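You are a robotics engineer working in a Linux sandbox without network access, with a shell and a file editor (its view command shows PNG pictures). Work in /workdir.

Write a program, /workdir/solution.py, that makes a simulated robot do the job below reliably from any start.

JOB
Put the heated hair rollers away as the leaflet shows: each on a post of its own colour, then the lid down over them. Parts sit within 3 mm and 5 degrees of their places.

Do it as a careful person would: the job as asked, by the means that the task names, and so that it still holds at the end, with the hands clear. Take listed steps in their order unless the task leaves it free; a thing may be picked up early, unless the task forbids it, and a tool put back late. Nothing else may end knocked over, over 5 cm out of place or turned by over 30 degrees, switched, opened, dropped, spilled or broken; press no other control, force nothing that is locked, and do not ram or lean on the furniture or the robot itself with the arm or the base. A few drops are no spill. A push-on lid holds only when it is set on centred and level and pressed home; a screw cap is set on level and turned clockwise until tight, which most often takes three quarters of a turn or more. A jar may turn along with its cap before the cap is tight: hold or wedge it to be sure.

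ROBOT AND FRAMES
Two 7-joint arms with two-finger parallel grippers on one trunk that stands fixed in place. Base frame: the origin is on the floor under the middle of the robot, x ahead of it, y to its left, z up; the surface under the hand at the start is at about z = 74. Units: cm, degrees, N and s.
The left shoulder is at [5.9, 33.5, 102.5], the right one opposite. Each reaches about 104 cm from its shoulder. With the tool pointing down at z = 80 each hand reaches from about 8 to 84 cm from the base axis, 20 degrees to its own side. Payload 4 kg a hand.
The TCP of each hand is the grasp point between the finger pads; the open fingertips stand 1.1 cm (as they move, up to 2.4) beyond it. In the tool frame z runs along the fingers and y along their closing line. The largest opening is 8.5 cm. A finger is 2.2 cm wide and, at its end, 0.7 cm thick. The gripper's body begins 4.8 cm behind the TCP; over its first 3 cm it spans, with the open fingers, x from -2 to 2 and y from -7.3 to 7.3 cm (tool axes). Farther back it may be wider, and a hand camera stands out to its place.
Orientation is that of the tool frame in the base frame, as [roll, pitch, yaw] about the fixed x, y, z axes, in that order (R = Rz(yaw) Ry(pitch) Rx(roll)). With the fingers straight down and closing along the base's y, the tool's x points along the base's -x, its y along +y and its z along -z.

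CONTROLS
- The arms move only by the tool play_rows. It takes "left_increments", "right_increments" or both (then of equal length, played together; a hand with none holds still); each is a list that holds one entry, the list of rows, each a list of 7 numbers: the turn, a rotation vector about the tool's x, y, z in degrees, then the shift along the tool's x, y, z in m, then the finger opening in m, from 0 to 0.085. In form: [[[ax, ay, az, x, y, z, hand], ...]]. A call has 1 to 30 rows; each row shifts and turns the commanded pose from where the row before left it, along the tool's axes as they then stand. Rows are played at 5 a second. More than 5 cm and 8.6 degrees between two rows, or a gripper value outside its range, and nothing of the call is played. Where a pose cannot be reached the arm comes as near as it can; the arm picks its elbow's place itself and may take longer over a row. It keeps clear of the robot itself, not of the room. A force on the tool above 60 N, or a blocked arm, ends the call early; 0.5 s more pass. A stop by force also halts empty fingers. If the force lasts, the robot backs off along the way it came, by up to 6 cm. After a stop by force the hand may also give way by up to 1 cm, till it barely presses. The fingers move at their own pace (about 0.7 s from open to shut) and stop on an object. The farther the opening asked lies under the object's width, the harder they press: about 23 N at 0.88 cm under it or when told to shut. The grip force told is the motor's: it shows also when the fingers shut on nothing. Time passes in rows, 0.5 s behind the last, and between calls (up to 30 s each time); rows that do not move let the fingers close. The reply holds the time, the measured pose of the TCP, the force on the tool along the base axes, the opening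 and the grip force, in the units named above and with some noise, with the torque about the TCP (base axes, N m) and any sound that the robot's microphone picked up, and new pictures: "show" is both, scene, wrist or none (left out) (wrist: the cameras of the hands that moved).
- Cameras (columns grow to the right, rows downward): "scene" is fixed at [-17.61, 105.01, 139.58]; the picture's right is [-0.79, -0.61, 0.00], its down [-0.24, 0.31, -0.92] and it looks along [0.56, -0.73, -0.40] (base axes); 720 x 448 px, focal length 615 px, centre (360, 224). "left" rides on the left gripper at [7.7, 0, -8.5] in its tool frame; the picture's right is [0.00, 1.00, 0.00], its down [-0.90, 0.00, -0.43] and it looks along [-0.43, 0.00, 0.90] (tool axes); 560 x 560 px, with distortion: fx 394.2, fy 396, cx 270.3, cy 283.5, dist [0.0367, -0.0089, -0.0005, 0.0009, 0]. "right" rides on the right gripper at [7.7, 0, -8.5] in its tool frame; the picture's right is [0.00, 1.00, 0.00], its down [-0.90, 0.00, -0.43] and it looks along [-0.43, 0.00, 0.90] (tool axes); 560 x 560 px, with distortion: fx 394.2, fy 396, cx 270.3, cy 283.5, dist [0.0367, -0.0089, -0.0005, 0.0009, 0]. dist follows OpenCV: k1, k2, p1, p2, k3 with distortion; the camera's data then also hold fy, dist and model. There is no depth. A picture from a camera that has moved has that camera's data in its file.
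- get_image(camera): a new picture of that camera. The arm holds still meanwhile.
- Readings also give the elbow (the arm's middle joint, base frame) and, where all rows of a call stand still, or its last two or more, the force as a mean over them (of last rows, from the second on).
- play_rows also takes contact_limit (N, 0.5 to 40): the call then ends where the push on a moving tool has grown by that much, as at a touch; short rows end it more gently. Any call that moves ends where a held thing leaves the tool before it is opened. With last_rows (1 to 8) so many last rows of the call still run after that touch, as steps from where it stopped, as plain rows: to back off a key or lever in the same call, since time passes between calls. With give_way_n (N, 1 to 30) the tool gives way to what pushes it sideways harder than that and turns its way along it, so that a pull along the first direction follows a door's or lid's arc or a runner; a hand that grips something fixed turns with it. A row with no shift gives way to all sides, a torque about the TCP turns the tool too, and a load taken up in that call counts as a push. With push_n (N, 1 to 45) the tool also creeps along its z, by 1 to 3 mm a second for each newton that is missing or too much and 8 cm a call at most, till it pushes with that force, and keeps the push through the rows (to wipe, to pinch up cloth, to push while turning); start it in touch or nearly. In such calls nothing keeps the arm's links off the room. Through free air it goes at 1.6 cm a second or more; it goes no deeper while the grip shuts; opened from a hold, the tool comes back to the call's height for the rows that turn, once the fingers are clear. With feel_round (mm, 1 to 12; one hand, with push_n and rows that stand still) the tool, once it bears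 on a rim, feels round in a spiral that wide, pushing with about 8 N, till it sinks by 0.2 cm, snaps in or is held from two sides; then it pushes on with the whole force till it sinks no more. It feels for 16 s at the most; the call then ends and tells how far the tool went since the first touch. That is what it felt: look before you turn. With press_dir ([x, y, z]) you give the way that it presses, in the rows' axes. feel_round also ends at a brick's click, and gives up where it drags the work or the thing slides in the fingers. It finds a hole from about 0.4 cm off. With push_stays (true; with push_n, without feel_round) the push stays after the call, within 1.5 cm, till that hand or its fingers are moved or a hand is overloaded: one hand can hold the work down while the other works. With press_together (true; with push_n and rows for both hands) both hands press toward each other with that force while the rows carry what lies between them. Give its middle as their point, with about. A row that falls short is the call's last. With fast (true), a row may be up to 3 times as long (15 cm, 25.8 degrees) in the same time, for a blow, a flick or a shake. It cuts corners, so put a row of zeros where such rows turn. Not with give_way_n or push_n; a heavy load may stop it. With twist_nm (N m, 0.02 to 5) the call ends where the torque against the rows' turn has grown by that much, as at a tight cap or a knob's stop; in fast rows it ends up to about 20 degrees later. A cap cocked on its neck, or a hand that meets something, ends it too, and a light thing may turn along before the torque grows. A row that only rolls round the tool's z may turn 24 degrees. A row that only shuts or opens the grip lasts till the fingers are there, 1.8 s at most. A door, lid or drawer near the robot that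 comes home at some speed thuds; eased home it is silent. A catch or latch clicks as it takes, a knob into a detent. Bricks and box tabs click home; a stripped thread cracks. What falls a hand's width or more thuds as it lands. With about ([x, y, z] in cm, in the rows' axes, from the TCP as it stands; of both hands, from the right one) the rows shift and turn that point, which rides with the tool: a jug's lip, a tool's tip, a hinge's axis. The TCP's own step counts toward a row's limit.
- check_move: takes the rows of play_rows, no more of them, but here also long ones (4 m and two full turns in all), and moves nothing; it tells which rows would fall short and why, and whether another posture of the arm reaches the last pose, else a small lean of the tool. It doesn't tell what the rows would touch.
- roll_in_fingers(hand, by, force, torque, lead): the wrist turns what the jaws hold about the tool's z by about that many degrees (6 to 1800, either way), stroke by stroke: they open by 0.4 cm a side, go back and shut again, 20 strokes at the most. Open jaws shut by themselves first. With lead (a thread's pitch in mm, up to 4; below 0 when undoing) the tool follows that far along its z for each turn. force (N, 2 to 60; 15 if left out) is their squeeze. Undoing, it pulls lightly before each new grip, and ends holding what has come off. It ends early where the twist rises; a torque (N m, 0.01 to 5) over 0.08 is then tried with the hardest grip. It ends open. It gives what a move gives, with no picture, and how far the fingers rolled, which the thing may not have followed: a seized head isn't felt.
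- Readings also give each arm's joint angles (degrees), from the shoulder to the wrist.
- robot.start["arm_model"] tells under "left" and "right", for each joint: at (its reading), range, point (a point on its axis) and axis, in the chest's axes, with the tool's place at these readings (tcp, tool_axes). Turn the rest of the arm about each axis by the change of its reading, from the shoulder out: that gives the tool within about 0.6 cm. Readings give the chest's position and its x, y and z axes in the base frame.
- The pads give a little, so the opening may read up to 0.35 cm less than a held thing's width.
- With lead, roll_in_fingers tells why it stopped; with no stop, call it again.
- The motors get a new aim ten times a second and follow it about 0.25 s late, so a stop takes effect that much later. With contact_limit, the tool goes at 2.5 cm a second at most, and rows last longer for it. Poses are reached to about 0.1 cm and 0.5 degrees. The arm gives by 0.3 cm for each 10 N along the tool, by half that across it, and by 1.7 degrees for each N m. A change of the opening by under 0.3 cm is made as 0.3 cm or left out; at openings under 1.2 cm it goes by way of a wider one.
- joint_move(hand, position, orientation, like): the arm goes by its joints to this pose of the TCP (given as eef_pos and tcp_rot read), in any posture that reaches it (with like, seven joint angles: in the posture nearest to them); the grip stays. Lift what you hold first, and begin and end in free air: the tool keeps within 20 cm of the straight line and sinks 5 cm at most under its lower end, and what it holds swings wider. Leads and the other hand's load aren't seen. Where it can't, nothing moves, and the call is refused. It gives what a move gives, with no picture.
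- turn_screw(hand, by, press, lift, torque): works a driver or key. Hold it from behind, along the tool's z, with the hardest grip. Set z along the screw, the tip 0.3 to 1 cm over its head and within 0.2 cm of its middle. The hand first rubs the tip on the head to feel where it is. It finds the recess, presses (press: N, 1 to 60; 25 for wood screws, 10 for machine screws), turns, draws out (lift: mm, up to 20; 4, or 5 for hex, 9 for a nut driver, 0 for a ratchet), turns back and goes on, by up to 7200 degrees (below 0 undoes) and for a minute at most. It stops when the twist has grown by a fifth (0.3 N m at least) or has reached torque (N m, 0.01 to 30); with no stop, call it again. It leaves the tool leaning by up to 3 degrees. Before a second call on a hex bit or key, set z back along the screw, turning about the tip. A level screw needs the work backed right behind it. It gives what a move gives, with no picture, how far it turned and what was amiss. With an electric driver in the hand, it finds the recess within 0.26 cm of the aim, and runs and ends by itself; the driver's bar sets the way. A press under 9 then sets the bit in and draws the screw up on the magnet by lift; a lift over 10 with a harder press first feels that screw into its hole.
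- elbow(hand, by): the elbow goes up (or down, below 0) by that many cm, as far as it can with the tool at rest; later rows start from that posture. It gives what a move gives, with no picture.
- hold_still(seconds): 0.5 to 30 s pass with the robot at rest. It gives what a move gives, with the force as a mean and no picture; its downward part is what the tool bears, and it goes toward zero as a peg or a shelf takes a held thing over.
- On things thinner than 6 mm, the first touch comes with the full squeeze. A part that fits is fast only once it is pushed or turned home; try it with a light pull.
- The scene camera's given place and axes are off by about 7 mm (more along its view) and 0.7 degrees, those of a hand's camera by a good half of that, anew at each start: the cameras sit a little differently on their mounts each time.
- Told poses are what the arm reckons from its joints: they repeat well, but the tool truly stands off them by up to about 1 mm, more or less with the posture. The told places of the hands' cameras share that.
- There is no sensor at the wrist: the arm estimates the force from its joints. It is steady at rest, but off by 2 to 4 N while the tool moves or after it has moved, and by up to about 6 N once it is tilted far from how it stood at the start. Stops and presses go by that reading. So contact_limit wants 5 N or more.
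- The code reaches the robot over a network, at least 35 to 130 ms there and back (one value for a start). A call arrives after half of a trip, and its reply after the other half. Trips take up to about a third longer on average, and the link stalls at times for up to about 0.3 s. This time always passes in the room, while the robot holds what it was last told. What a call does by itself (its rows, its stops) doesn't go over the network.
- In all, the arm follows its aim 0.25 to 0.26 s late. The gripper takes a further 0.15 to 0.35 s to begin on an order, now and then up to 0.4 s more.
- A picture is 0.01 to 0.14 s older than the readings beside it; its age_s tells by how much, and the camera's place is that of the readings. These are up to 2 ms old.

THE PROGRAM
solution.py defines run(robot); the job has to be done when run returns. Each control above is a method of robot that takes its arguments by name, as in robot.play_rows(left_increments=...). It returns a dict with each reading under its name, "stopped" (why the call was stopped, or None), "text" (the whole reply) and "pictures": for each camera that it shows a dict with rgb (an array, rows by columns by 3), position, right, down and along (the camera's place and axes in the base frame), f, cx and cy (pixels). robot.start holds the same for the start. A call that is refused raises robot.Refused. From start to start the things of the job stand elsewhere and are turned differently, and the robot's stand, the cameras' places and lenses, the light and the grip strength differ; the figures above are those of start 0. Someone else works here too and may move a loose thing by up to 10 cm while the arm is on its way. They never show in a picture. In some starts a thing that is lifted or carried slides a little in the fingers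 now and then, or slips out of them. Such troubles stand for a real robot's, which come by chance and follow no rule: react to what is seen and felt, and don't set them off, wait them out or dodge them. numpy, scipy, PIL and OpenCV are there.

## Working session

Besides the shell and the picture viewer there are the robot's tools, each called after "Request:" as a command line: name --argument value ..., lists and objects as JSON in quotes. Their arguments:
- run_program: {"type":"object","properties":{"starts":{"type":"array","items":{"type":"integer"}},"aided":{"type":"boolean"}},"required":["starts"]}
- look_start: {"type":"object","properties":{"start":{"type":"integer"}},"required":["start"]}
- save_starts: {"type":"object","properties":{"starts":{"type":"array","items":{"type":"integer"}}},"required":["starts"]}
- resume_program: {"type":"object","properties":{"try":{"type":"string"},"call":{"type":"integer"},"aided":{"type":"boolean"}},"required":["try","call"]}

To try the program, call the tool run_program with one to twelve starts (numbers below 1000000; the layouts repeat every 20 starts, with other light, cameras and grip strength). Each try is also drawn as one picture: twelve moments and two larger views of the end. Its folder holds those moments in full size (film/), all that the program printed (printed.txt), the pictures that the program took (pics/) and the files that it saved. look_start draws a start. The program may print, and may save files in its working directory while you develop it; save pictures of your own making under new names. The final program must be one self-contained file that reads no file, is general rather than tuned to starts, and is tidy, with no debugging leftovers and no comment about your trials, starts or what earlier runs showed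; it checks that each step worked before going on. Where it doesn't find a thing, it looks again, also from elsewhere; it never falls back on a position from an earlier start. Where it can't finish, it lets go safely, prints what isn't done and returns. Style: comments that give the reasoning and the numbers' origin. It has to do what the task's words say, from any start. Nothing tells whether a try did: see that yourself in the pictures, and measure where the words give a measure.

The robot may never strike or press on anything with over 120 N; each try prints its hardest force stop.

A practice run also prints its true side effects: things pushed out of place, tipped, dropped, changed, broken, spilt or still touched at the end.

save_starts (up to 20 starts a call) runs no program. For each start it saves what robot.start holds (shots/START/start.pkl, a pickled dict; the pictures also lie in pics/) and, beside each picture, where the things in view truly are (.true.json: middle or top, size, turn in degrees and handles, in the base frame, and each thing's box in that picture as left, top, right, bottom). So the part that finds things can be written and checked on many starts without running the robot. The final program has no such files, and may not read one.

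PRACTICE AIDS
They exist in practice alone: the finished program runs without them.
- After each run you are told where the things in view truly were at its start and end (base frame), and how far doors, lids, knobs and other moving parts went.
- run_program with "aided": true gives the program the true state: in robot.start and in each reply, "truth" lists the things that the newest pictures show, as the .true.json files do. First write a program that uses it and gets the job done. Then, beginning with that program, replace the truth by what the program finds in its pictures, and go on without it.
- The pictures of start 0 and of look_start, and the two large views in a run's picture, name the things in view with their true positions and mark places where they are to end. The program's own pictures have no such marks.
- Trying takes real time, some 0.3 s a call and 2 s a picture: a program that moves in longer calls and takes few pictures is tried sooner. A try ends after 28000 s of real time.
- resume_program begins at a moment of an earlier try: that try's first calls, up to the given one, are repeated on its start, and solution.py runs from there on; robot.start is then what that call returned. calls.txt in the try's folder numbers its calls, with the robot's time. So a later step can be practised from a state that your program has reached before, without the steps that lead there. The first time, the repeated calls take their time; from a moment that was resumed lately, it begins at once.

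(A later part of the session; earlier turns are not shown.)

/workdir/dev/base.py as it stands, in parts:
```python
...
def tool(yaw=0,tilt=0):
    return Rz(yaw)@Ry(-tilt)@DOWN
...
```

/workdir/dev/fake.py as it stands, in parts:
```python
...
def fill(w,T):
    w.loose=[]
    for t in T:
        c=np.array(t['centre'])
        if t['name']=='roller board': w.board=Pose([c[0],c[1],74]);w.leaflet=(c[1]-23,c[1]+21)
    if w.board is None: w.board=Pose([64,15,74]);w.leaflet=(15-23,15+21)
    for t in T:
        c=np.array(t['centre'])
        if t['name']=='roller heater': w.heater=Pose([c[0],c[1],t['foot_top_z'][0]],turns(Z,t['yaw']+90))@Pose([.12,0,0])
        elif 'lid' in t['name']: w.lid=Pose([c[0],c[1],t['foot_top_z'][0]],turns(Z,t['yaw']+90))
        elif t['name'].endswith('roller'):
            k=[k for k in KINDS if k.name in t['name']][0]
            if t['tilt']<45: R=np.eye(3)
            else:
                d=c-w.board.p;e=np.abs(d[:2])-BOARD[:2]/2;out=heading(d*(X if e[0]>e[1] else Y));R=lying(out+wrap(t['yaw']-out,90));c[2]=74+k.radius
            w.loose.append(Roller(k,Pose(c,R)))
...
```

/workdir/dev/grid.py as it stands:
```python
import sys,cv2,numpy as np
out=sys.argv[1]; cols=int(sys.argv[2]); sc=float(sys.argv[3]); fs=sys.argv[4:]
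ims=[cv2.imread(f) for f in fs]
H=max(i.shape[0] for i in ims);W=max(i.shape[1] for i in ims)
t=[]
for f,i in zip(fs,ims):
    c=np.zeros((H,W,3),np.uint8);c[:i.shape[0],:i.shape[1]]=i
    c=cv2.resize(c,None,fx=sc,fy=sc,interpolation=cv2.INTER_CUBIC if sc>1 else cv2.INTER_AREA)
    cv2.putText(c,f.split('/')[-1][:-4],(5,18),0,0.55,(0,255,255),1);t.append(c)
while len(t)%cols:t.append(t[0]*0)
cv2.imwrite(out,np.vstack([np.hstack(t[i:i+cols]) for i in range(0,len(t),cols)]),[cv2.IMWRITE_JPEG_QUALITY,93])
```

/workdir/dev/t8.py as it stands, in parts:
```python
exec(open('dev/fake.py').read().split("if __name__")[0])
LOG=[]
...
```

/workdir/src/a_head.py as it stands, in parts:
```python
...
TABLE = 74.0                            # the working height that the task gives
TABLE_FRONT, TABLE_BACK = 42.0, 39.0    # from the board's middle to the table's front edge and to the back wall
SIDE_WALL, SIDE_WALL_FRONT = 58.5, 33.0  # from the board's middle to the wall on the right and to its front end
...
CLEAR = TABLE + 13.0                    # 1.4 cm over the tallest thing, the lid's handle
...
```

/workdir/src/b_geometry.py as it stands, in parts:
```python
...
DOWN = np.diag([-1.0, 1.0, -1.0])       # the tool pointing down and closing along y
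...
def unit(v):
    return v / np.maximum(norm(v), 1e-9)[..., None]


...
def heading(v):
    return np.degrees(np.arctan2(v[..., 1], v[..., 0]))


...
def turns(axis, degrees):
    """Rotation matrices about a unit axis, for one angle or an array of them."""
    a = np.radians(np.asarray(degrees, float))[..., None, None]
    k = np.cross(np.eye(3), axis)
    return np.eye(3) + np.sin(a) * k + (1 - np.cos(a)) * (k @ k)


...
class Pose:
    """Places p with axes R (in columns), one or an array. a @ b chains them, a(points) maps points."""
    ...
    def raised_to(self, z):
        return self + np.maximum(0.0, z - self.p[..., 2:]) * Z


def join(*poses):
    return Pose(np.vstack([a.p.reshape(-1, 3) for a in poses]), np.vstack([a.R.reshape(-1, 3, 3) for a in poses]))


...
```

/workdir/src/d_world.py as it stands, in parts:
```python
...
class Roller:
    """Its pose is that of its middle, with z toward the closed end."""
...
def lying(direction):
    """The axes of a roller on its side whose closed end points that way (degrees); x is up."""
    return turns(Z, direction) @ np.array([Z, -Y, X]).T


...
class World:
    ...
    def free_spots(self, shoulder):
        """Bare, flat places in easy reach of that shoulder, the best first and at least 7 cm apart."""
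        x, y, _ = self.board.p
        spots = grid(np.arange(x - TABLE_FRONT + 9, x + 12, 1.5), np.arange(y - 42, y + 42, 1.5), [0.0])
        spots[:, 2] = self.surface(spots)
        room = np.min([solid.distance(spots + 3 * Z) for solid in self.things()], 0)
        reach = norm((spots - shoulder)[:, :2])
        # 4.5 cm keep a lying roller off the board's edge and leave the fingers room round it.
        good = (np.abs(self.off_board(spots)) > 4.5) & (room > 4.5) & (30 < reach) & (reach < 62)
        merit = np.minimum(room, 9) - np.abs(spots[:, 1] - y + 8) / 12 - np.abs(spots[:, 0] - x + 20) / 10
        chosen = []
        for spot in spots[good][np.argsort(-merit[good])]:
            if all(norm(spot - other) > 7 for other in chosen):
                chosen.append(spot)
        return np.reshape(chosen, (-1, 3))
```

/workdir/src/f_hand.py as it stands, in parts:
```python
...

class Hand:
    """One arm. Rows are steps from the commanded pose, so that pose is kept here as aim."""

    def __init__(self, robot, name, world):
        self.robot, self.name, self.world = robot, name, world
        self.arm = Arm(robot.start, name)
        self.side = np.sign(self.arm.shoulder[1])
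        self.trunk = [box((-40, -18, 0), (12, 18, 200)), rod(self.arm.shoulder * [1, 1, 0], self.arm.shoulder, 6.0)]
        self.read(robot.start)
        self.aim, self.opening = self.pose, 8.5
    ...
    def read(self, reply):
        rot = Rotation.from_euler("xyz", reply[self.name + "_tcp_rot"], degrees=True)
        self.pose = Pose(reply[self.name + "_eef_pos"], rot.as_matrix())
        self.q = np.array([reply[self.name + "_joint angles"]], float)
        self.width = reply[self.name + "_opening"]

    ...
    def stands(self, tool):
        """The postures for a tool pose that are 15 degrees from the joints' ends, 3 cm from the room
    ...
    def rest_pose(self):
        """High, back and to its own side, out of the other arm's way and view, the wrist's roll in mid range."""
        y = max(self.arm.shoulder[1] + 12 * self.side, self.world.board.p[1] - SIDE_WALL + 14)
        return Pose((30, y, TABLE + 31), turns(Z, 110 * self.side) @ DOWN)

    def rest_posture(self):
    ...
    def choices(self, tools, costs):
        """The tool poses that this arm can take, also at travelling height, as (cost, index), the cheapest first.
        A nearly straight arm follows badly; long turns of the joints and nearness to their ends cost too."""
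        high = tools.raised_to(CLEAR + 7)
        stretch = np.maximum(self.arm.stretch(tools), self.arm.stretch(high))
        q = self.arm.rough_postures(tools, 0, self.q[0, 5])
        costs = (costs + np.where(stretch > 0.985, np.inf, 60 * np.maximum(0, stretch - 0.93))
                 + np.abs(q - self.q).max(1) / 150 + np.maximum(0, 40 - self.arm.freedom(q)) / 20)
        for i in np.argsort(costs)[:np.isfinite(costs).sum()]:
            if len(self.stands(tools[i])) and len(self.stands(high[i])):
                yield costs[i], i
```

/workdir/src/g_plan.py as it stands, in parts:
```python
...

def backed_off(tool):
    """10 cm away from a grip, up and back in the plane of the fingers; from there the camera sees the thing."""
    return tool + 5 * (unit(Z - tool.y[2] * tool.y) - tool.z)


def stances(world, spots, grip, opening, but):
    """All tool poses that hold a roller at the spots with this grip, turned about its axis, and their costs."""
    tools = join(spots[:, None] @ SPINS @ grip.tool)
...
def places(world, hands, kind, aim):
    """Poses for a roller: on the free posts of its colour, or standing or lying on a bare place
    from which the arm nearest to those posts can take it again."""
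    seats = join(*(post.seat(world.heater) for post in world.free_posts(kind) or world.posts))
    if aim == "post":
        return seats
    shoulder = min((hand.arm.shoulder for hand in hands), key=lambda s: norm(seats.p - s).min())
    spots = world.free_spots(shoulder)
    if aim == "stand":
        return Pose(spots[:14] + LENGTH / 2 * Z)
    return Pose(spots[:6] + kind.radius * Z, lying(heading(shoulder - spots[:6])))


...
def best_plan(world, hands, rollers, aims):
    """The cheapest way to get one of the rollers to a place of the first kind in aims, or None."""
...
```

```bash
cd /workdir; cat > dev/sh2.py <<'E'
import sys,pickle,cv2,numpy as np
S=pickle.load(open(sys.argv[1],'rb'));idx=eval(sys.argv[2]);cols=int(sys.argv[3]);sc=float(sys.argv[4])
t=[]
for i in idx:
    c=cv2.resize(cv2.imdecode(S[i]['pic']['rgb'],1)[:,:,::-1].copy(),None,fx=sc,fy=sc,interpolation=cv2.INTER_CUBIC if sc>1 else cv2.INTER_AREA)
    cv2.putText(c,f"{i} {S[i]['tag']} {S[i]['cam']}",(5,18),0,.55,(0,255,255));t.append(c)
while len(t)%cols:t.append(t[0]*0)
cv2.imwrite('view/a.jpg',np.vstack([np.hstack(t[i:i+cols]) for i in range(0,len(t),cols)]),[cv2.IMWRITE_JPEG_QUALITY,93])
print([(i,s['tag'],s['cam'][0]) for i,s in enumerate(S)])
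E
python dev/sh2.py runs/005_start0/shots.pkl "[0,1,2,3,4,5,22,23,24,26,28,32]" 4 0.85
```

```text
[(0, 'hover', 'r'), (1, 'near', 'r'), (2, 'gripped', 'r'), (3, 'over', 'r'), (4, 'low', 'r'), (5, 'after', 'r'), (6, 'hover', 'r'), (7, 'near', 'r'), (8, 'gripped', 'r'), (9, 'over', 'r'), (10, 'low', 'r'), (11, 'after', 'r'), (12, 'hover', 'r'), (13, 'near', 'r'), (14, 'gripped', 'r'), (15, 'over', 'r'), (16, 'low', 'r'), (17, 'after', 'r'), (18, 'hover', 'l'), (19, 'near', 'l'), (20, 'gripped', 'l'), (21, 'over', 'l'), (22, 'low', 'l'), (23, 'after', 'l'), (24, 'lid hover', 'l'), (25, 'lid hover', 'l'), (26, 'lid near', 'l'), (27, 'lid gripped', 'l'), (28, 'lid over', 'l'), (29, 'lid low', 'l'), (30, 'lid down', 'l'), (31, 'lid pressed', 'l'), (32, 'lid after', 'l')]
```

View /workdir/view/a.jpg

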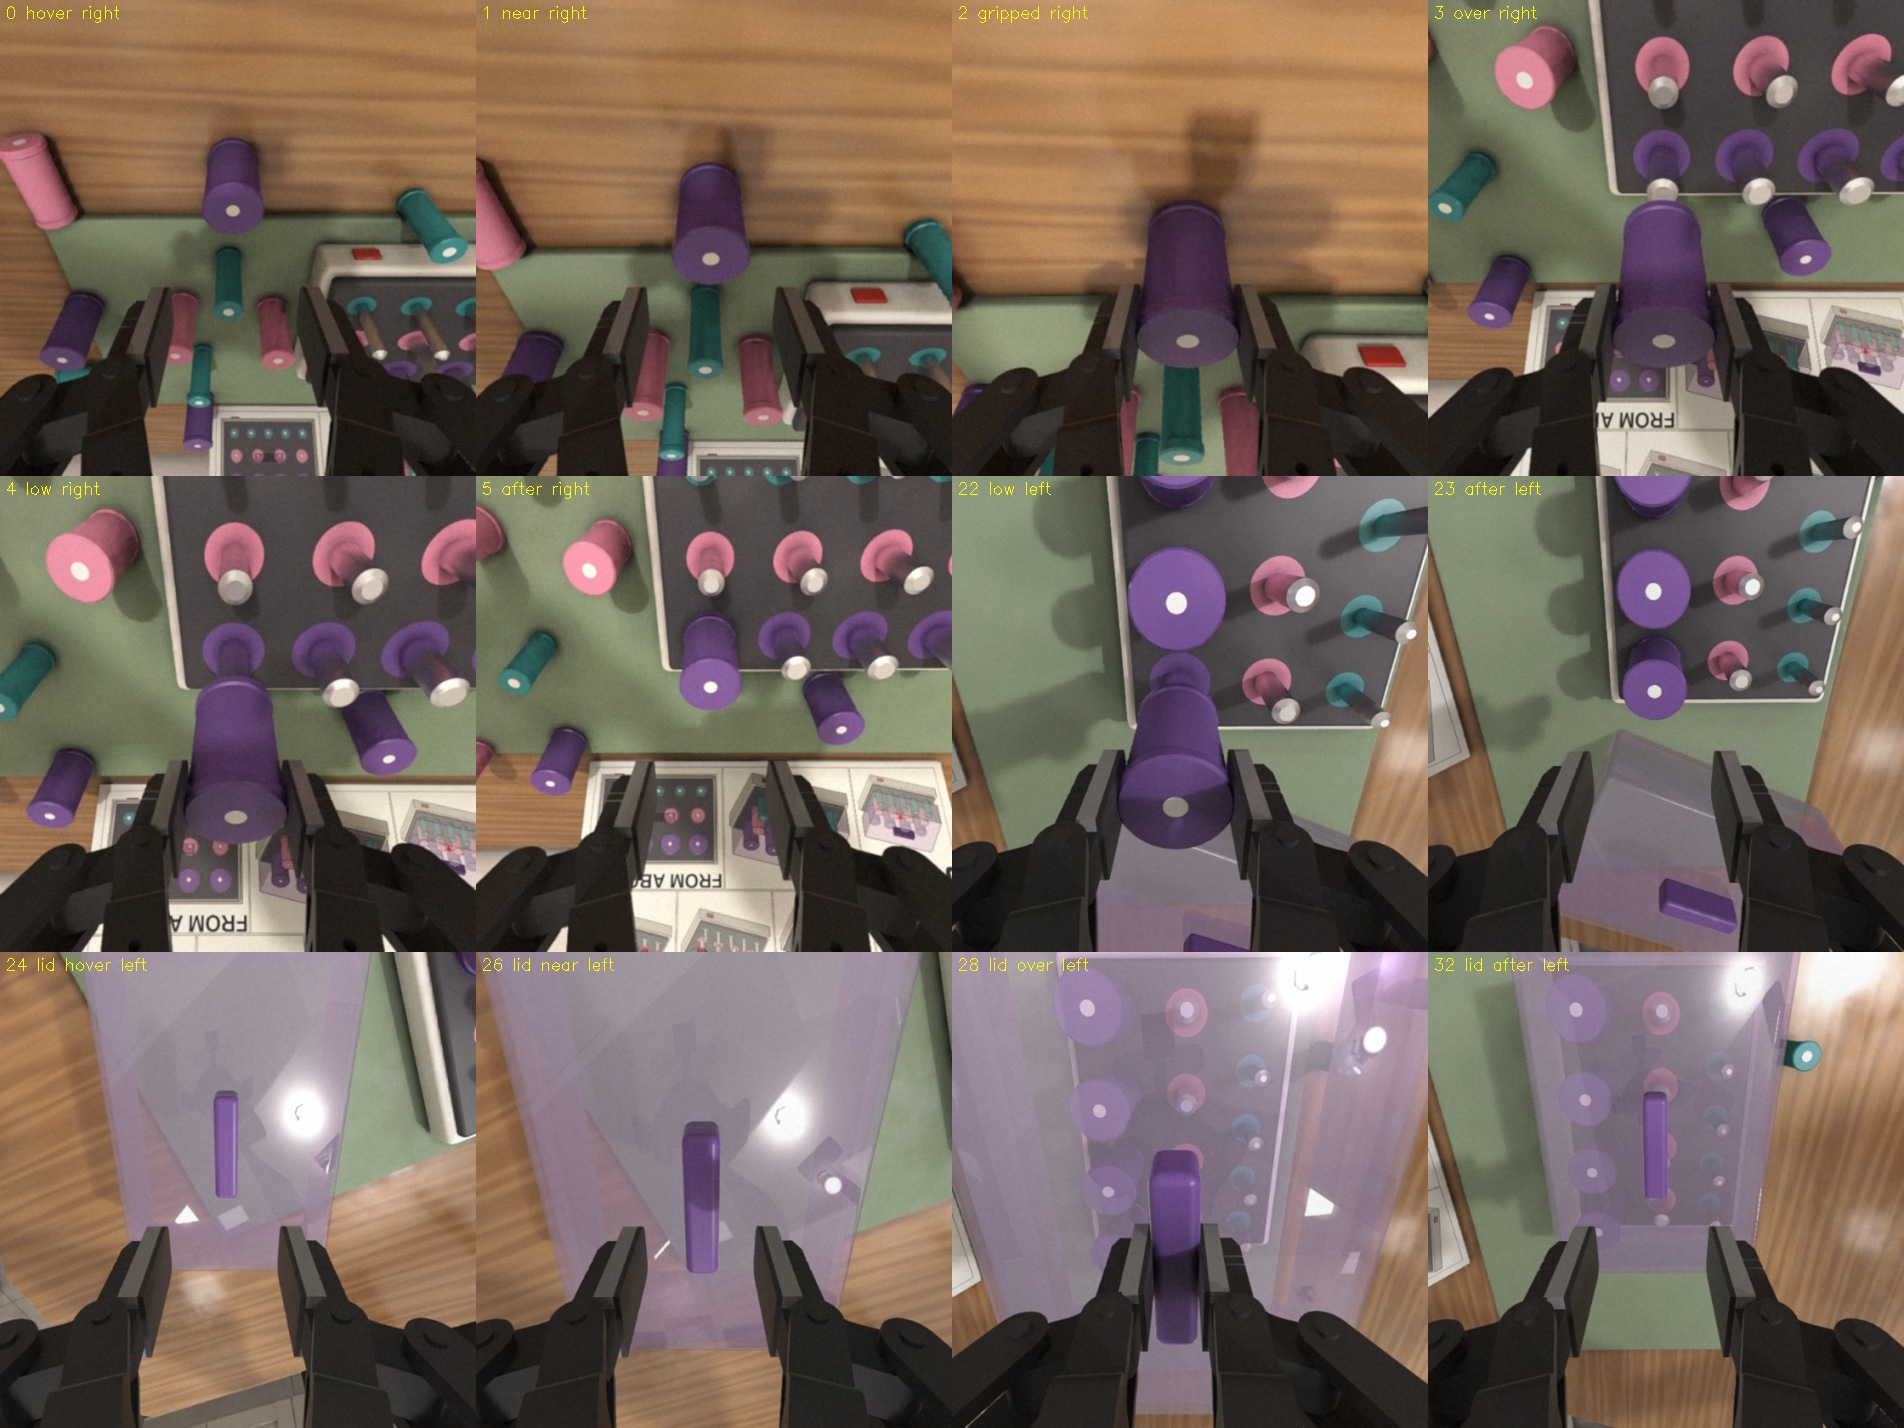

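```bash
cd /workdir; python dev/grid.py view/a.jpg 4 0.68 $(for s in 0 1 2 3 5 6 7 8 9 10 11 12 14 16 17 19; do ls shots/$s/pics/*scene.png; done); for s in $(seq 0 19); do grep -A0 "== start $s " view/summ.txt | cut -c1-130; grep -A16 "== start $s " view/summ.txt | grep -E "board|lid|heater" | cut -c1-95; done
```

```text
== start 0 L [50.59, 19.87, 105.37] R [46.02, -28.91, 102.65] chest [-0.01, 0.01, 102.48] scene [-17.61 105.01 139.58] 394.2
  clear roller lid       [60.0, 38.6, 80.3]     size [23.8, 16.8, 10.6] yaw    155 tilt   0  [7
  roller board           [64.0, 10.0, 74.5]     size [70.0, 33.0, 1.0]  yaw    -90 tilt   0  [7
  roller heater          [58.5, 10.0, 79.4]     size [24.4, 17.4, 8.8]  yaw    -90 tilt   0  [7
== start 1 L [52.37, 34.6, 102.02] R [51.77, -16.45, 102.16] chest [0.01, -0.01, 102.48] scene [ 35.86   5.27 186.37] 394.2
  clear roller lid       [62.5, 49.3, 80.3]     size [23.8, 16.8, 10.6] yaw    133 tilt   0  [7
  roller board           [64.0, 15.0, 74.5]     size [70.0, 33.0, 1.0]  yaw    -90 tilt   0  [7
  roller heater          [61.8, 20.8, 79.4]     size [24.4, 17.4, 8.8]  yaw    -85 tilt   0  [7
== start 2 L [51.75, 16.59, 101.59] R [47.67, -26.14, 105.6] chest [0.0, 0.0, 102.49] scene [ 25.91   3.58 178.89] 394.2
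  clear roller lid       [65.0, 33.9, 80.3]     size [23.8, 16.8, 10.6] yaw   -107 tilt   0  [7
  roller board           [64.0, 5.0, 74.5]      size [70.0, 33.0, 1.0]  yaw    -90 tilt   0  [7
  roller heater          [58.5, 5.0, 79.4]      size [24.4, 17.4, 8.8]  yaw    -90 tilt   0  [7
== start 3 L [42.61, 17.27, 111.02] R [48.91, -23.68, 103.5] chest [0.01, -0.0, 102.46] scene [ 43.31  16.48 184.28] 394.2
  clear roller lid       [69.9, 42.2, 80.3]     size [23.8, 16.8, 10.6] yaw    -87 tilt   0  [7
  roller heater          [63.5, 17.5, 79.4]     size [24.4, 17.4, 8.8]  yaw   -172 tilt   0  [7
== start 4 L [41.91, 18.95, 111.31] R [50.02, -21.34, 101.11] chest [-0.01, 0.0, 102.46] scene [3.5200e+01 7.0000e-02 1.8675e+02] 
  clear roller lid       [58.3, 39.9, 80.3]     size [23.8, 16.8, 10.6] yaw     88 tilt   0  [7
  roller board           [64.0, 10.0, 74.5]     size [70.0, 33.0, 1.0]  yaw    -90 tilt   0  [7
  roller heater          [58.5, 10.0, 79.4]     size [24.4, 17.4, 8.8]  yaw    -90 tilt   0  [7
== start 5 L [45.37, 7.17, 107.87] R [48.62, -39.61, 104.65] chest [0.01, 0.01, 102.49] scene [ 22.68 -17.72 175.26] 394.2
  clear roller lid       [59.5, 36.5, 80.3]     size [23.8, 16.8, 10.6] yaw      6 tilt   0  [7
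  roller board           [64.0, 5.0, 74.5]      size [70.0, 33.0, 1.0]  yaw    -90 tilt   0  [7
  roller heater          [58.5, 5.0, 79.4]      size [24.4, 17.4, 8.8]  yaw    -90 tilt   0  [7
== start 6 L [46.77, 27.7, 104.36] R [44.56, -11.35, 110.11] chest [0.0, -0.01, 102.48] scene [ 30.14  24.67 183.49] 394.2
  clear roller lid       [63.9, 54.1, 80.3]     size [23.8, 16.8, 10.6] yaw   -109 tilt   0  [7
  roller board           [64.0, 20.0, 74.5]     size [70.0, 33.0, 1.0]  yaw    -90 tilt   0  [7
  roller heater          [58.5, 20.0, 79.4]     size [24.4, 17.4, 8.8]  yaw    -90 tilt   0  [7
== start 7 L [52.95, 12.25, 102.72] R [45.77, -29.41, 108.89] chest [0.01, 0.02, 102.49] scene [  7.1   83.44 141.86] 394.2
  clear roller lid       [65.6, 39.1, 80.3]     size [23.8, 16.8, 10.6] yaw    102 tilt   0  [7
  roller board           [64.0, 5.0, 74.5]      size [70.0, 33.0, 1.0]  yaw    -90 tilt   0  [7
  roller heater          [58.5, 5.0, 79.4]      size [24.4, 17.4, 8.8]  yaw    -90 tilt   0  [7
== start 8 L [46.55, 28.01, 103.89] R [50.01, -21.31, 105.99] chest [-0.01, -0.01, 102.47] scene [ 26.91   3.98 183.32] 394.2
  clear roller lid       [62.3, 44.0, 80.3]     size [23.8, 16.8, 10.6] yaw    -58 tilt   0  [7
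  roller board           [64.0, 15.0, 74.5]     size [70.0, 33.0, 1.0]  yaw    -90 tilt   0  [7
  roller heater          [58.5, 15.0, 79.4]     size [24.4, 17.4, 8.8]  yaw    -90 tilt   0  [7
== start 9 L [43.24, 15.71, 105.71] R [41.99, -18.71, 111.09] chest [0.01, 0.02, 102.48] scene [ 32.85  15.51 182.58] 394.2
  clear roller lid       [61.9, 38.9, 80.3]     size [23.8, 16.8, 10.6] yaw   -174 tilt   0  [7
  roller board           [64.0, 5.0, 74.5]      size [70.0, 33.0, 1.0]  yaw    -90 tilt   0  [7
  roller heater          [62.2, 9.0, 79.4]      size [24.4, 17.4, 8.8]  yaw     71 tilt   0  [7
== start 10 L [51.34, 17.77, 100.6] R [48.49, -24.59, 101.92] chest [0.01, 0.0, 102.48] scene [ 18.71   8.15 182.12] 394.2
  clear roller lid       [63.1, 29.3, 80.3]     size [23.8, 16.8, 10.6] yaw    112 tilt   0  [7
  roller board           [64.0, 0.0, 74.5]      size [70.0, 33.0, 1.0]  yaw    -90 tilt   0  [7
  roller heater          [58.5, 0.0, 79.4]      size [24.4, 17.4, 8.8]  yaw    -90 tilt   0  [7
== start 11 L [50.47, 20.29, 104.94] R [43.54, -14.87, 105.99] chest [-0.01, 0.02, 102.46] scene [ 34.19  16.74 187.07] 394.2
  clear roller lid       [63.3, 47.4, 80.3]     size [23.8, 16.8, 10.6] yaw   -141 tilt   0  [7
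  roller board           [64.0, 15.0, 74.5]     size [70.0, 33.0, 1.0]  yaw    -90 tilt   0  [7
  roller heater          [58.5, 15.0, 79.4]     size [24.4, 17.4, 8.8]  yaw    -90 tilt   0  [7
== start 12 L [51.83, 16.29, 103.67] R [41.01, -20.79, 110.52] chest [0.02, -0.0, 102.47] scene [ 34.32  -7.31 182.69] 394.2
  clear roller lid       [64.3, 37.4, 80.3]     size [23.8, 16.8, 10.6] yaw    -20 tilt   0  [7
  roller board           [64.0, 10.0, 74.5]     size [70.0, 33.0, 1.0]  yaw    -90 tilt   0  [7
  roller heater          [58.5, 10.0, 79.4]     size [24.4, 17.4, 8.8]  yaw    -90 tilt   0  [7
== start 13 L [47.63, 26.25, 101.85] R [50.56, -19.95, 101.39] chest [-0.0, 0.01, 102.47] scene [ 16.25   9.72 180.7 ] 394.2
  clear roller lid       [63.6, 54.1, 80.3]     size [23.8, 16.8, 10.6] yaw     20 tilt   0  [7
  roller board           [64.0, 20.0, 74.5]     size [70.0, 33.0, 1.0]  yaw    -90 tilt   0  [7
  roller heater          [64.0, 17.0, 79.4]     size [24.4, 17.4, 8.8]  yaw     14 tilt   0  [7
== start 14 L [51.54, 17.21, 103.36] R [41.02, -20.84, 111.28] chest [0.0, 0.0, 102.48] scene [ 27.74  11.97 182.27] 394.2
  clear roller lid       [66.5, 50.6, 80.3]     size [23.8, 16.8, 10.6] yaw     34 tilt   0  [7
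  roller board           [64.0, 20.0, 74.5]     size [70.0, 33.0, 1.0]  yaw    -90 tilt   0  [7
  roller heater          [62.2, 20.3, 79.4]     size [24.4, 17.4, 8.8]  yaw    -22 tilt   0  [7
== start 15 L [45.31, 7.91, 106.76] R [49.04, -34.11, 101.52] chest [0.01, -0.0, 102.49] scene [ 37.06   0.36 185.23] 394.2
  clear roller lid       [65.1, 28.8, 80.3]     size [23.8, 16.8, 10.6] yaw    177 tilt   0  [7
  roller board           [64.0, 0.0, 74.5]      size [70.0, 33.0, 1.0]  yaw    -90 tilt   0  [7
  roller heater          [58.5, 0.0, 79.4]      size [24.4, 17.4, 8.8]  yaw    -90 tilt   0  [7
== start 16 L [45.79, 29.27, 107.43] R [44.06, -13.16, 110.01] chest [-0.01, -0.01, 102.49] scene [ 37.14  21.7  187.4 ] 394.2
  clear roller lid       [66.8, 39.5, 80.3]     size [23.8, 16.8, 10.6] yaw    102 tilt   0  [7
  roller board           [64.0, 10.0, 74.5]     size [70.0, 33.0, 1.0]  yaw    -90 tilt   0  [7
  roller heater          [58.5, 10.0, 79.4]     size [24.4, 17.4, 8.8]  yaw    -90 tilt   0  [7
== start 17 L [41.87, 19.03, 110.61] R [51.33, -17.76, 102.38] chest [-0.01, -0.0, 102.47] scene [ 39.2    8.9  185.11] 394.2
  clear roller lid       [62.5, 35.5, 80.3]     size [23.8, 16.8, 10.6] yaw      0 tilt   0  [7
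  roller board           [64.0, 10.0, 74.5]     size [70.0, 33.0, 1.0]  yaw    -90 tilt   0  [7
  roller heater          [58.5, 10.0, 79.4]     size [24.4, 17.4, 8.8]  yaw    -90 tilt   0  [7
== start 18 L [45.35, 7.47, 110.69] R [45.79, -29.32, 105.62] chest [-0.02, -0.01, 102.48] scene [ 14.24  -2.78 215.41] 394.2
  clear roller lid       [69.3, 31.9, 80.3]     size [23.8, 16.8, 10.6] yaw    -83 tilt   0  [7
  roller board           [64.0, 5.0, 74.5]      size [70.0, 33.0, 1.0]  yaw    -90 tilt   0  [7
  roller heater          [61.2, 4.7, 79.4]      size [24.4, 17.4, 8.8]  yaw    157 tilt   0  [7
== start 19 L [53.08, 11.59, 101.77] R [41.36, -20.13, 108.85] chest [-0.0, 0.02, 102.46] scene [ 39.91  -9.35 182.14] 394.2
  clear roller lid       [60.0, 39.3, 80.3]     size [23.8, 16.8, 10.6] yaw     36 tilt   0  [7
  roller board           [64.0, 10.0, 74.5]     size [70.0, 33.0, 1.0]  yaw    -90 tilt   0  [7
  roller heater          [58.5, 10.0, 79.4]     size [24.4, 17.4, 8.8]  yaw    -90 tilt   0  [7
```

View /workdir/view/a.jpg

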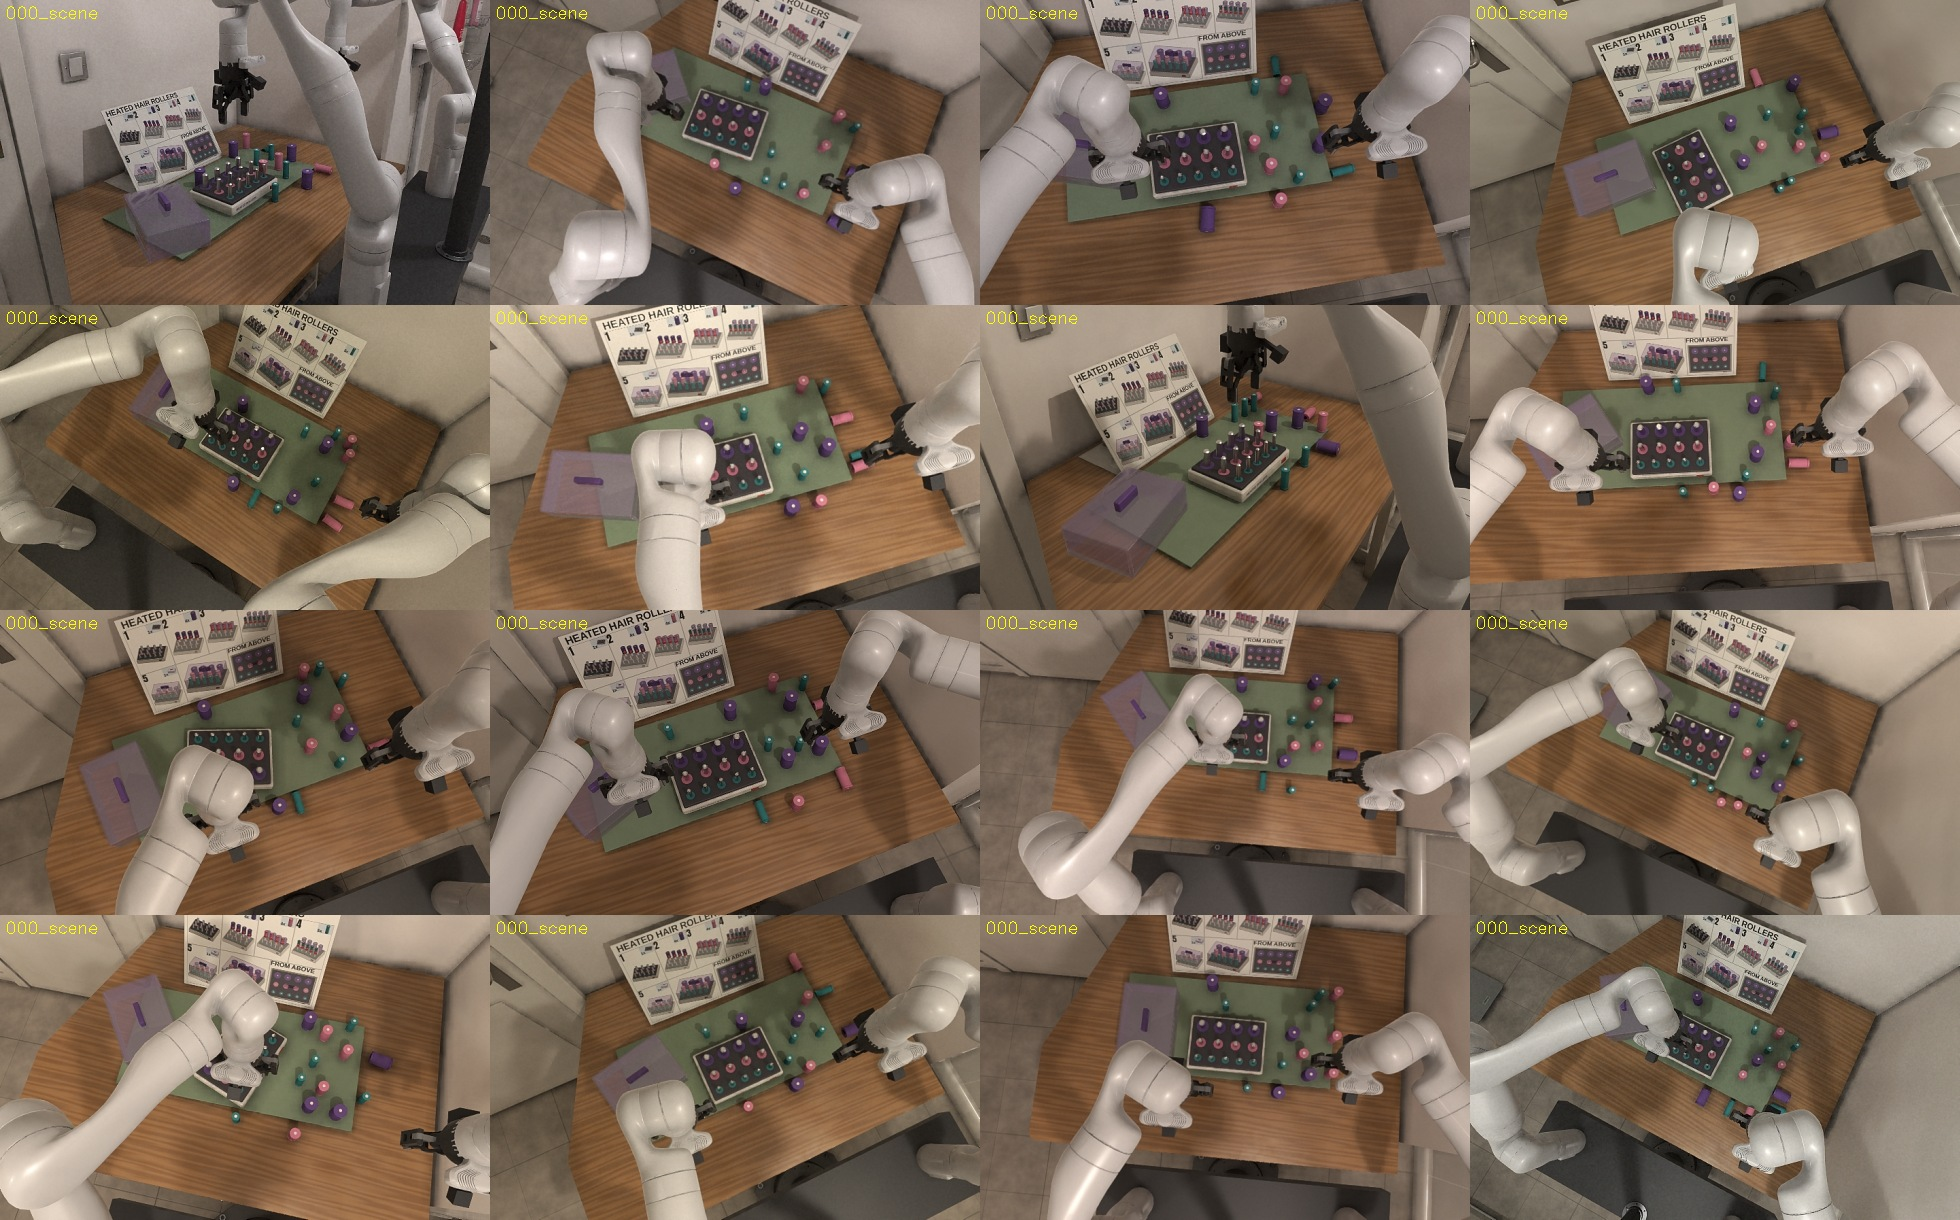

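```bash
cd /workdir; python - <<'E'
import re
p='src/f_hand.py';s=open(p).read()
s=s.replace('''        """High, back and to its own side, out of the other arm's way and view, the wrist's roll in mid range."""
        y = max(self.arm.shoulder[1] + 12 * self.side, self.world.board.p[1] - SIDE_WALL + 14)
        return Pose((30, y, TABLE + 31), turns(Z, 110 * self.side) @ DOWN)
''','''        """High and as far to its own side as the wall allows, out of the other arm's way and view."""
        y = max(self.arm.shoulder[1] + 22 * self.side, self.world.board.p[1] - SIDE_WALL + 14)
        return Pose((44, y, TABLE + 31), turns(Z, 100 * self.side) @ DOWN)
''')
s=s.replace('''        """The tool poses that this arm can take, also at travelling height, as (cost, index), the cheapest first.
''','''        """The tool poses that this arm can take, also backed off and raised, as (cost, index), the cheapest first.
''')
s=s.replace('''            if len(self.stands(tools[i])) and len(self.stands(high[i])):
''','''            if all(len(self.stands(tool)) for tool in (tools[i], high[i], backed_off(tools[i]).raised_to(CLEAR + 3))):
''')
s=s.replace('''class Hand:
''','''def backed_off(tool):
    """10 cm away from a grip, up and back in the plane of the fingers; from there the camera sees the thing."""
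    return tool + 5 * (unit(Z - tool.y[2] * tool.y) - tool.z)


class Hand:
''')
open(p,'w').write(s)
p='src/g_plan.py';s=open(p).read()
s=s.replace('''def backed_off(tool):
    """10 cm away from a grip, up and back in the plane of the fingers; from there the camera sees the thing."""
    return tool + 5 * (unit(Z - tool.y[2] * tool.y) - tool.z)


''','')
s=s.replace('''    return Pose(spots[:6] + kind.radius * Z, lying(heading(shoulder - spots[:6])))
''','''    poses = [Pose(spot + kind.radius * Z, lying(heading(shoulder - spot) + turn)) for spot in spots for turn in (0, 50, -50)]
    handy = (pose for pose in poses if best_plan(world, hands, [Roller(kind, pose)], ("post",)))
    return join(*(list(islice(handy, 3)) or poses))
''')
open(p,'w').write(s)
p='src/d_world.py';s=open(p).read()
s=s.replace("np.arange(x - TABLE_FRONT + 9, x + 12, 1.5)","np.arange(x - TABLE_FRONT + 14, x + 12, 1.5)")
s=s.replace("(30 < reach) & (reach < 62)","(36 < reach) & (reach < 66)")
open(p,'w').write(s)
p='dev/fake.py';s=open(p).read()
s=s.replace("w.leaflet=(c[1]-23,c[1]+21)","w.leaflet=(c[1]-21.2,c[1]+21.2)").replace("(15-23,15+21)","(15-21.2,15+21.2)")
open(p,'w').write(s)
E
export OMP_NUM_THREADS=1; (python dev/fake.py "range(0,10)" > view/f0.txt 2>&1 &); python dev/fake.py "range(10,20)" > view/f1.txt 2>&1; sleep 15; cat view/f0.txt view/f1.txt
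```

```text
0 cpu 13 t 275 jm 15 pu>post:l0(0,0) pu>post:r15(0,0) pu>post:r30(0,1) pu>post:l0(5,0) pi>post:r0(0,1) pi>post:r15(0,1) pi>post:r15(1,2) piL>lay:r90(2,3)[ 42.  -18.5] piL>post:r45(4,4) te>post:l0(0,1) te>post:r0(0,1) te>post:r15(0,1) te>post:r0(2,1) teL>stand:r75(5,10)[42.  26.5] te>post:l0(1,1)
1 cpu 14 t 295 jm 18 pu>post:l0(0,0) pu>post:l15(4,0) puL>stand:r75(4,10)[37.5 13.5] pu>post:l15(1,0) puL>stand:r75(5,10)![37.5 13.5] pu>post:l0(1,0) pi>post:l0(0,1) pi>post:l15(0,0) pi>post:l30(0,1) pi>post:r30(1,4) te>post:l0(0,1) te>post:l0(0,1) te>post:l0(0,1) te>post:r15(1,3) te>post:l15(6,1)
2 cpu 13 t 275 jm 15 pu>post:r0(0,0) pu>post:r15(0,0) pu>post:l15(2,0) puL>stand:r65(1,5)[43.5 45.5] pu>post:l15(0,1) pi>post:l15(0,0) pi>post:l15(0,0) pi>post:r15(0,2) pi>post:r15(0,2) te>post:r0(0,1) te>post:r0(0,1) te>post:r15(1,1) teL>stand:r75(4,10)[42.  36.5] te>post:l0(1,1) teL>lay:r110(7,4)[ 42. -19.] teL>post:r45(6,4)
3 cpu 16 t 245 jm 15 pu>post:l0(1,0) pu>post:r30(0,0) pu>post:r30(0,0) puL>lay:r90E(5,12)[52.5 34.5] puL>post:l45(7,11) pi>post:r15(0,2) pi>post:l15(0,0) pi>post:l30(0,1) NOPLAN pink[array([ 88.6, -14.1,  75.5])] te>post:l0(0,0) te>post:l15(0,0) te>post:l30(0,1) te>post:r15(0,4) te>post:l30(1,4)
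4 cpu 9 t 23 jm 1 pu>post:l0(0,0) NOROUTE pick
5 cpu 14 t 307 jm 19 pu>post:l0(0,0) pu>post:r0(0,0) pu>post:r15(1,0) pu>post:l0(4,1) pi>post:r15(0,0) pi>post:r15(1,1) piL>stand:r75(5,10)[42.  24.5] pi>post:l15(1,0) piL>stand:r75(5,11)[42.  24.5] pi>post:l0(2,2) te>post:l0(0,1) te>post:r0(0,1) te>post:r15(0,1) te>post:r15(1,3) teL>stand:l55(3,2)[ 36.  -23.5] te>post:r0(2,1)
6 cpu 20 t 332 jm 25 pu>post:l0(1,0) pu>post:l15(0,0) pu>post:l15(0,0) pu>post:l0(3,1) pi>post:l0(0,0)!!! pi>post:r30(1,0) piL>stand:r75(5,8)[42. 44.] pi>post:l15(1,1) piL>lay:r90E(1,1)[42. -4.] piL>post:l45(10,6) te>post:r0(0,1) te>post:l0(0,1) te>post:r15(0,1) te>post:l15(3,2) teL>stand:r75(5,10)[42.  27.5] te>post:l0(1,1)
7 cpu 17 t 339 jm 21 pu>post:r0(1,0) pu>post:r15(0,1) pu>post:l30(2,0) puL>lay:l90E(1,1)[42. 29.] puL>post:r45(4,10) pi>post:r30(0,1) pi>post:l30(0,1) piL>stand:r75(5,7)[52.5 32. ] pi>post:l15(1,1) te>stand:r15(0,0)[ 52.5 -13. ] piL>lay:r90E(3,2)[ 37.5 -23.5] piL>post:l45(9,4) te>post:r0(0,1) te>post:r0(0,1) te>post:r15(0,1) te>post:r15(0,2) te>post:r15(1,3)
8 cpu 12 t 285 jm 21 pu>post:r15(0,0) pu>post:l15(1,0) pu>post:l0(1,0) pu>post:l30(1,0) pi>post:l0(0,1) pi>post:r15(0,1) pi>post:r15(0,2) piL>stand:r75(4,10)[40.5 46.5] pi>post:l0(1,1) te>post:l0(0,1) te>post:l0(0,1) te>post:r15(0,1) te>post:l15(4,2) teL>lay:r125(4,5)[ 42.  -16.5] teL>post:r45(5,4)
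10 cpu 14 t 302 jm 16 pu>post:r0(0,0) pu>post:r15(0,0) pu>post:r0(0,1) pu>post:r15(2,1) pi>post:r15(1,1) pi>post:r15(1,0) piL>stand:r75(4,10)[42.  25.5] pi>post:l0(1,2) piL>lay:r90(2,2)[ 42.  -34.5] piL>post:l45(5,4) te>post:r0(0,1) te>post:r15(0,1) te>post:r0(0,1) te>post:l15(8,3) teL>stand:l65(3,3)[42. 39.] te>post:l0(3,1)
11 cpu 14 t 290 jm 16 pu>post:l0(0,0) pu>post:l15(1,0) pu>post:r30(1,1) puL>stand:r75(3,10)[39. 48.] pu>post:l15(1,0) pi>post:l0(0,1) pi>post:r15(0,1) pi>post:r15(0,2) piL>stand:r75(3,10)[39. 48.] pi>post:l15(1,1) te>post:l0(0,1) te>post:r0(0,1) te>post:r15(0,1) te>post:r15(2,2) teL>stand:r55(3,2)[60.  -4.5] te>post:l0(1,1)
12 cpu 12 t 197 jm 9 pu>post:r15(0,0) pu>post:r15(0,1) pu>post:r15(0,1) pu>post:l30(3,0) pi>post:l0(0,0) pi>post:l0(0,0)! pi>post:r15(0,1) pi>post:r15(2,2) te>post:r0(0,0) te>post:r0(0,1) te>post:r15(0,0) te>post:r0(1,1) te>post:r15(3,2)
13 cpu 19 t 291 jm 17 pu>post:l0(1,0) pu>post:l30(1,0) puL>stand:r65(5,4)![42.  42.5] pu>post:l0(1,1) puL>stand:r75(3,10)![42.  27.5] pu>post:l0(1,1) pi>post:l0(0,1) pi>post:r30(1,1) pi>post:r30(0,4) piL>stand:r75(5,10)![42.  27.5] pi>post:l15(1,2) te>post:l0(0,0) te>post:l15(0,1) te>post:l15(0,1) te>post:l15(0,3) te>post:r15(0,3)
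14 cpu 4 t 24 jm 1 pu>post:l0(1,0) NOROUTE pick
15 cpu 11 t 246 jm 12 pu>post:r0(0,0) pu>post:r0(0,1) pu>post:r15(0,0) pu>post:r15(0,0) pi>post:r15(0,0) pi>post:r0(0,1) pi>post:r0(1,1) piL>stand:r75(3,10)[42.  34.5] pi>post:l0(1,2) te>post:l0(0,1) te>post:l0(0,1) te>post:r15(0,1) te>post:r15(6,2) teL>lay:r110(5,6)[40.5  0. ] teL>post:r45(11,5)
16 cpu 15 t 345 jm 23 pu>post:l15(0,0) pu>post:r15(0,0) pu>post:l15(4,0) puL>stand:r75(4,11)!![42.  41.5] pu>post:l0(1,0) pi>post:l0(0,1) pi>post:r15(0,0) pi>post:l0(1,2) piL>lay:r110(4,4)[ 42. -14.] piL>post:r45(5,4) te>post:l0(1,1) te>post:r0(0,1) te>post:r0(0,1) te>post:l0(5,1) teL>stand:r75(4,10)[42.  26.5] te>post:l0(1,1)
17 cpu 10 t 218 jm 11 pu>post:l0(0,0) pu>post:r15(0,0) pu>post:l15(1,0) pu>post:l15(3,1) pi>post:r15(0,1) pi>post:r15(0,0) pi>post:l15(0,1) pi>post:r15(2,2) te>post:r0(0,1) te>post:r0(0,1) te>post:r15(0,1) te>post:r15(1,3) te>post:l0(4,1)
18 cpu 9 t 194 jm 5 pu>post:l0(0,0) pu>post:r0(0,0) pu>post:r0(1,0) pu>post:r15(1,0) pi>post:r0(0,1) pi>post:r15(0,1) pi>post:r0(0,2) pi>post:r15(1,3) te>post:l15(1,1) te>post:l15(0,1) te>post:l15(1,2) te>post:r15(0,3) te>post:r15(0,5)
19 cpu 16 t 372 jm 22 pu>post:r15(0,0) pu>post:l15(1,0) puL>stand:l65(2,3)[51.  50.5] pu>post:l15(1,0) puL>lay:r90E(1,1)[40.5 10. ] puL>post:l45(6,10) pi>post:r0(0,1) pi>post:r15(0,1) pi>post:r15(1,2) piL>lay:r90(2,2)[36.  -3.5] piL>post:l45(5,5) te>post:r15(0,0) te>post:r15(0,1) te>post:r15(1,1) teL>stand:l55(3,2)[ 42.  -21.5] te>post:r0(1,1) teL>stand:r75(5,10)[42.  26.5] te>post:l0(1,1)
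```

```bash
cd /workdir; export OMP_NUM_THREADS=1; cat view/f0.txt | tail -1; (python dev/t8.py "[4]" 14 > view/f0.txt 2>&1 &) ; python dev/t8.py "[14]" 14; sleep 5; cat view/f0.txt; python - <<'E'
import pickle
s=pickle.load(open('/workdir/shots/0/start.pkl','rb'));print(s['arm_model']['right'])
E
```

```text
9 cpu 11 t 261 jm 13 pu>post:l0(0,0) pu>post:r0(0,0) pu>post:r15(0,1) pu>post:l30(2,1) pi>post:r0(0,0) pi>post:r15(0,3) pi>post:r15(4,3) piL>stand:r75(4,8)[52.5 23. ] pi>post:l0(2,1) te>post:l15(0,1) te>post:r15(0,2) te>post:r15(0,3) te>post:r30(0,3) teL>stand:l55(3,2)[ 36.  -23.5] te>post:r30(1,5)
14 cpu 6 t 24 jm 1 pu>post:l0(1,0) NOROUTE pick
--- left from [66.7 23.9 95.7] [ 11.8  46.    8.2  53.4  -6.   81.  136.9] to [51.9 -8.1 91.3] z [-0.1 -0.2 -1. ] x [-0.2 -0.9  0.3] board 20.0
hand [15.  14.  20.9 30.2 22.3 37.2 23.2 14.6  0.2 32.6 45.1]
trace row 5/49 [ 11.  45.   0.  57.  -2.  79. 166.] step 6
hand [15.  14.  20.9 30.2 22.3 35.8 17.4  9.7 -0.4 32.6 45.2]
trace row 5/51 [ 11.  44.   0.  53.  -2.  83. 166.] step 6
hand [17.  16.  20.9 30.2 22.3 36.8 21.4 13.  -0.4 32.6 46. ]
hand [16.8 15.8 20.9 30.2 22.3 36.8 21.4 13.  -0.4 32.6 46. ]
hand [15.8 14.8 20.9 30.2 22.3 36.8 21.4 13.  -0.4 32.6 46. ]
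hand [15.  14.  20.9 30.2 22.3 37.2 23.2 14.6  0.2 32.6 46. ]
hand [15.  14.  20.9 30.2 22.3 37.2 23.2 14.6  0.2 32.6 46. ]
hand [14.3 13.3 20.8 30.2 22.3 37.2 23.2 14.6  0.2 32.6 46. ]
arm step,ball [24  0] of 49 solid 9 min 1.8 q [ 43.  56.   9.  55.  11. 113. 106.] end [ 35.  43.  -0.  66. -15.  67.  76.]
arm step,ball [17  8] of 49 solid 8 min -11.2 q [ 30.  49. -19.  57.   3.  57. 112.] end [ 25.  45. -20.  65.   1.  66.  66.]
hand [16.  15.  18.9 29.2 10.6 36.4 19.   9.3 -3.6 32.6 46. ]
{'at': [-43.01, 38.84, -85.61, 92.21, 38.85, 85.46, 135.05], 'range': [[-175.0, 175.0], [-126.0, 126.0], [-175.0, 175.0], [2.0, 145.0], [-175.0, 175.0], [-117.0, 117.0], [-175.0, 175.0]], 'point': [[6.0, -33.0, -12.84], [5.63, -33.39, 0.0], [14.85, -42.86, 16.39], [24.17, -51.48, 33.17], [38.54, -36.43, 31.94], [46.0, -28.95, 31.12], [46.01, -28.93, 14.37]], 'axis': [[0.0, 0.0, 1.0], [0.6821, 0.7313, 0.0], [-0.4586, 0.4278, -0.7789], [-0.5157, 0.5857, 0.6253], [-0.7055, -0.7044, 0.078], [-0.7066, 0.7076, -0.0002], [-0.001, -0.0008, 1.0]], 'slides': [False, False, False, False, False, False, False], 'tcp': [46.02, -28.92, 0.17], 'tool_axes': [[-1.0, -0.0002, -0.001], [-0.0002, 1.0, 0.0008], [0.001, 0.0008, -1.0]]}
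```

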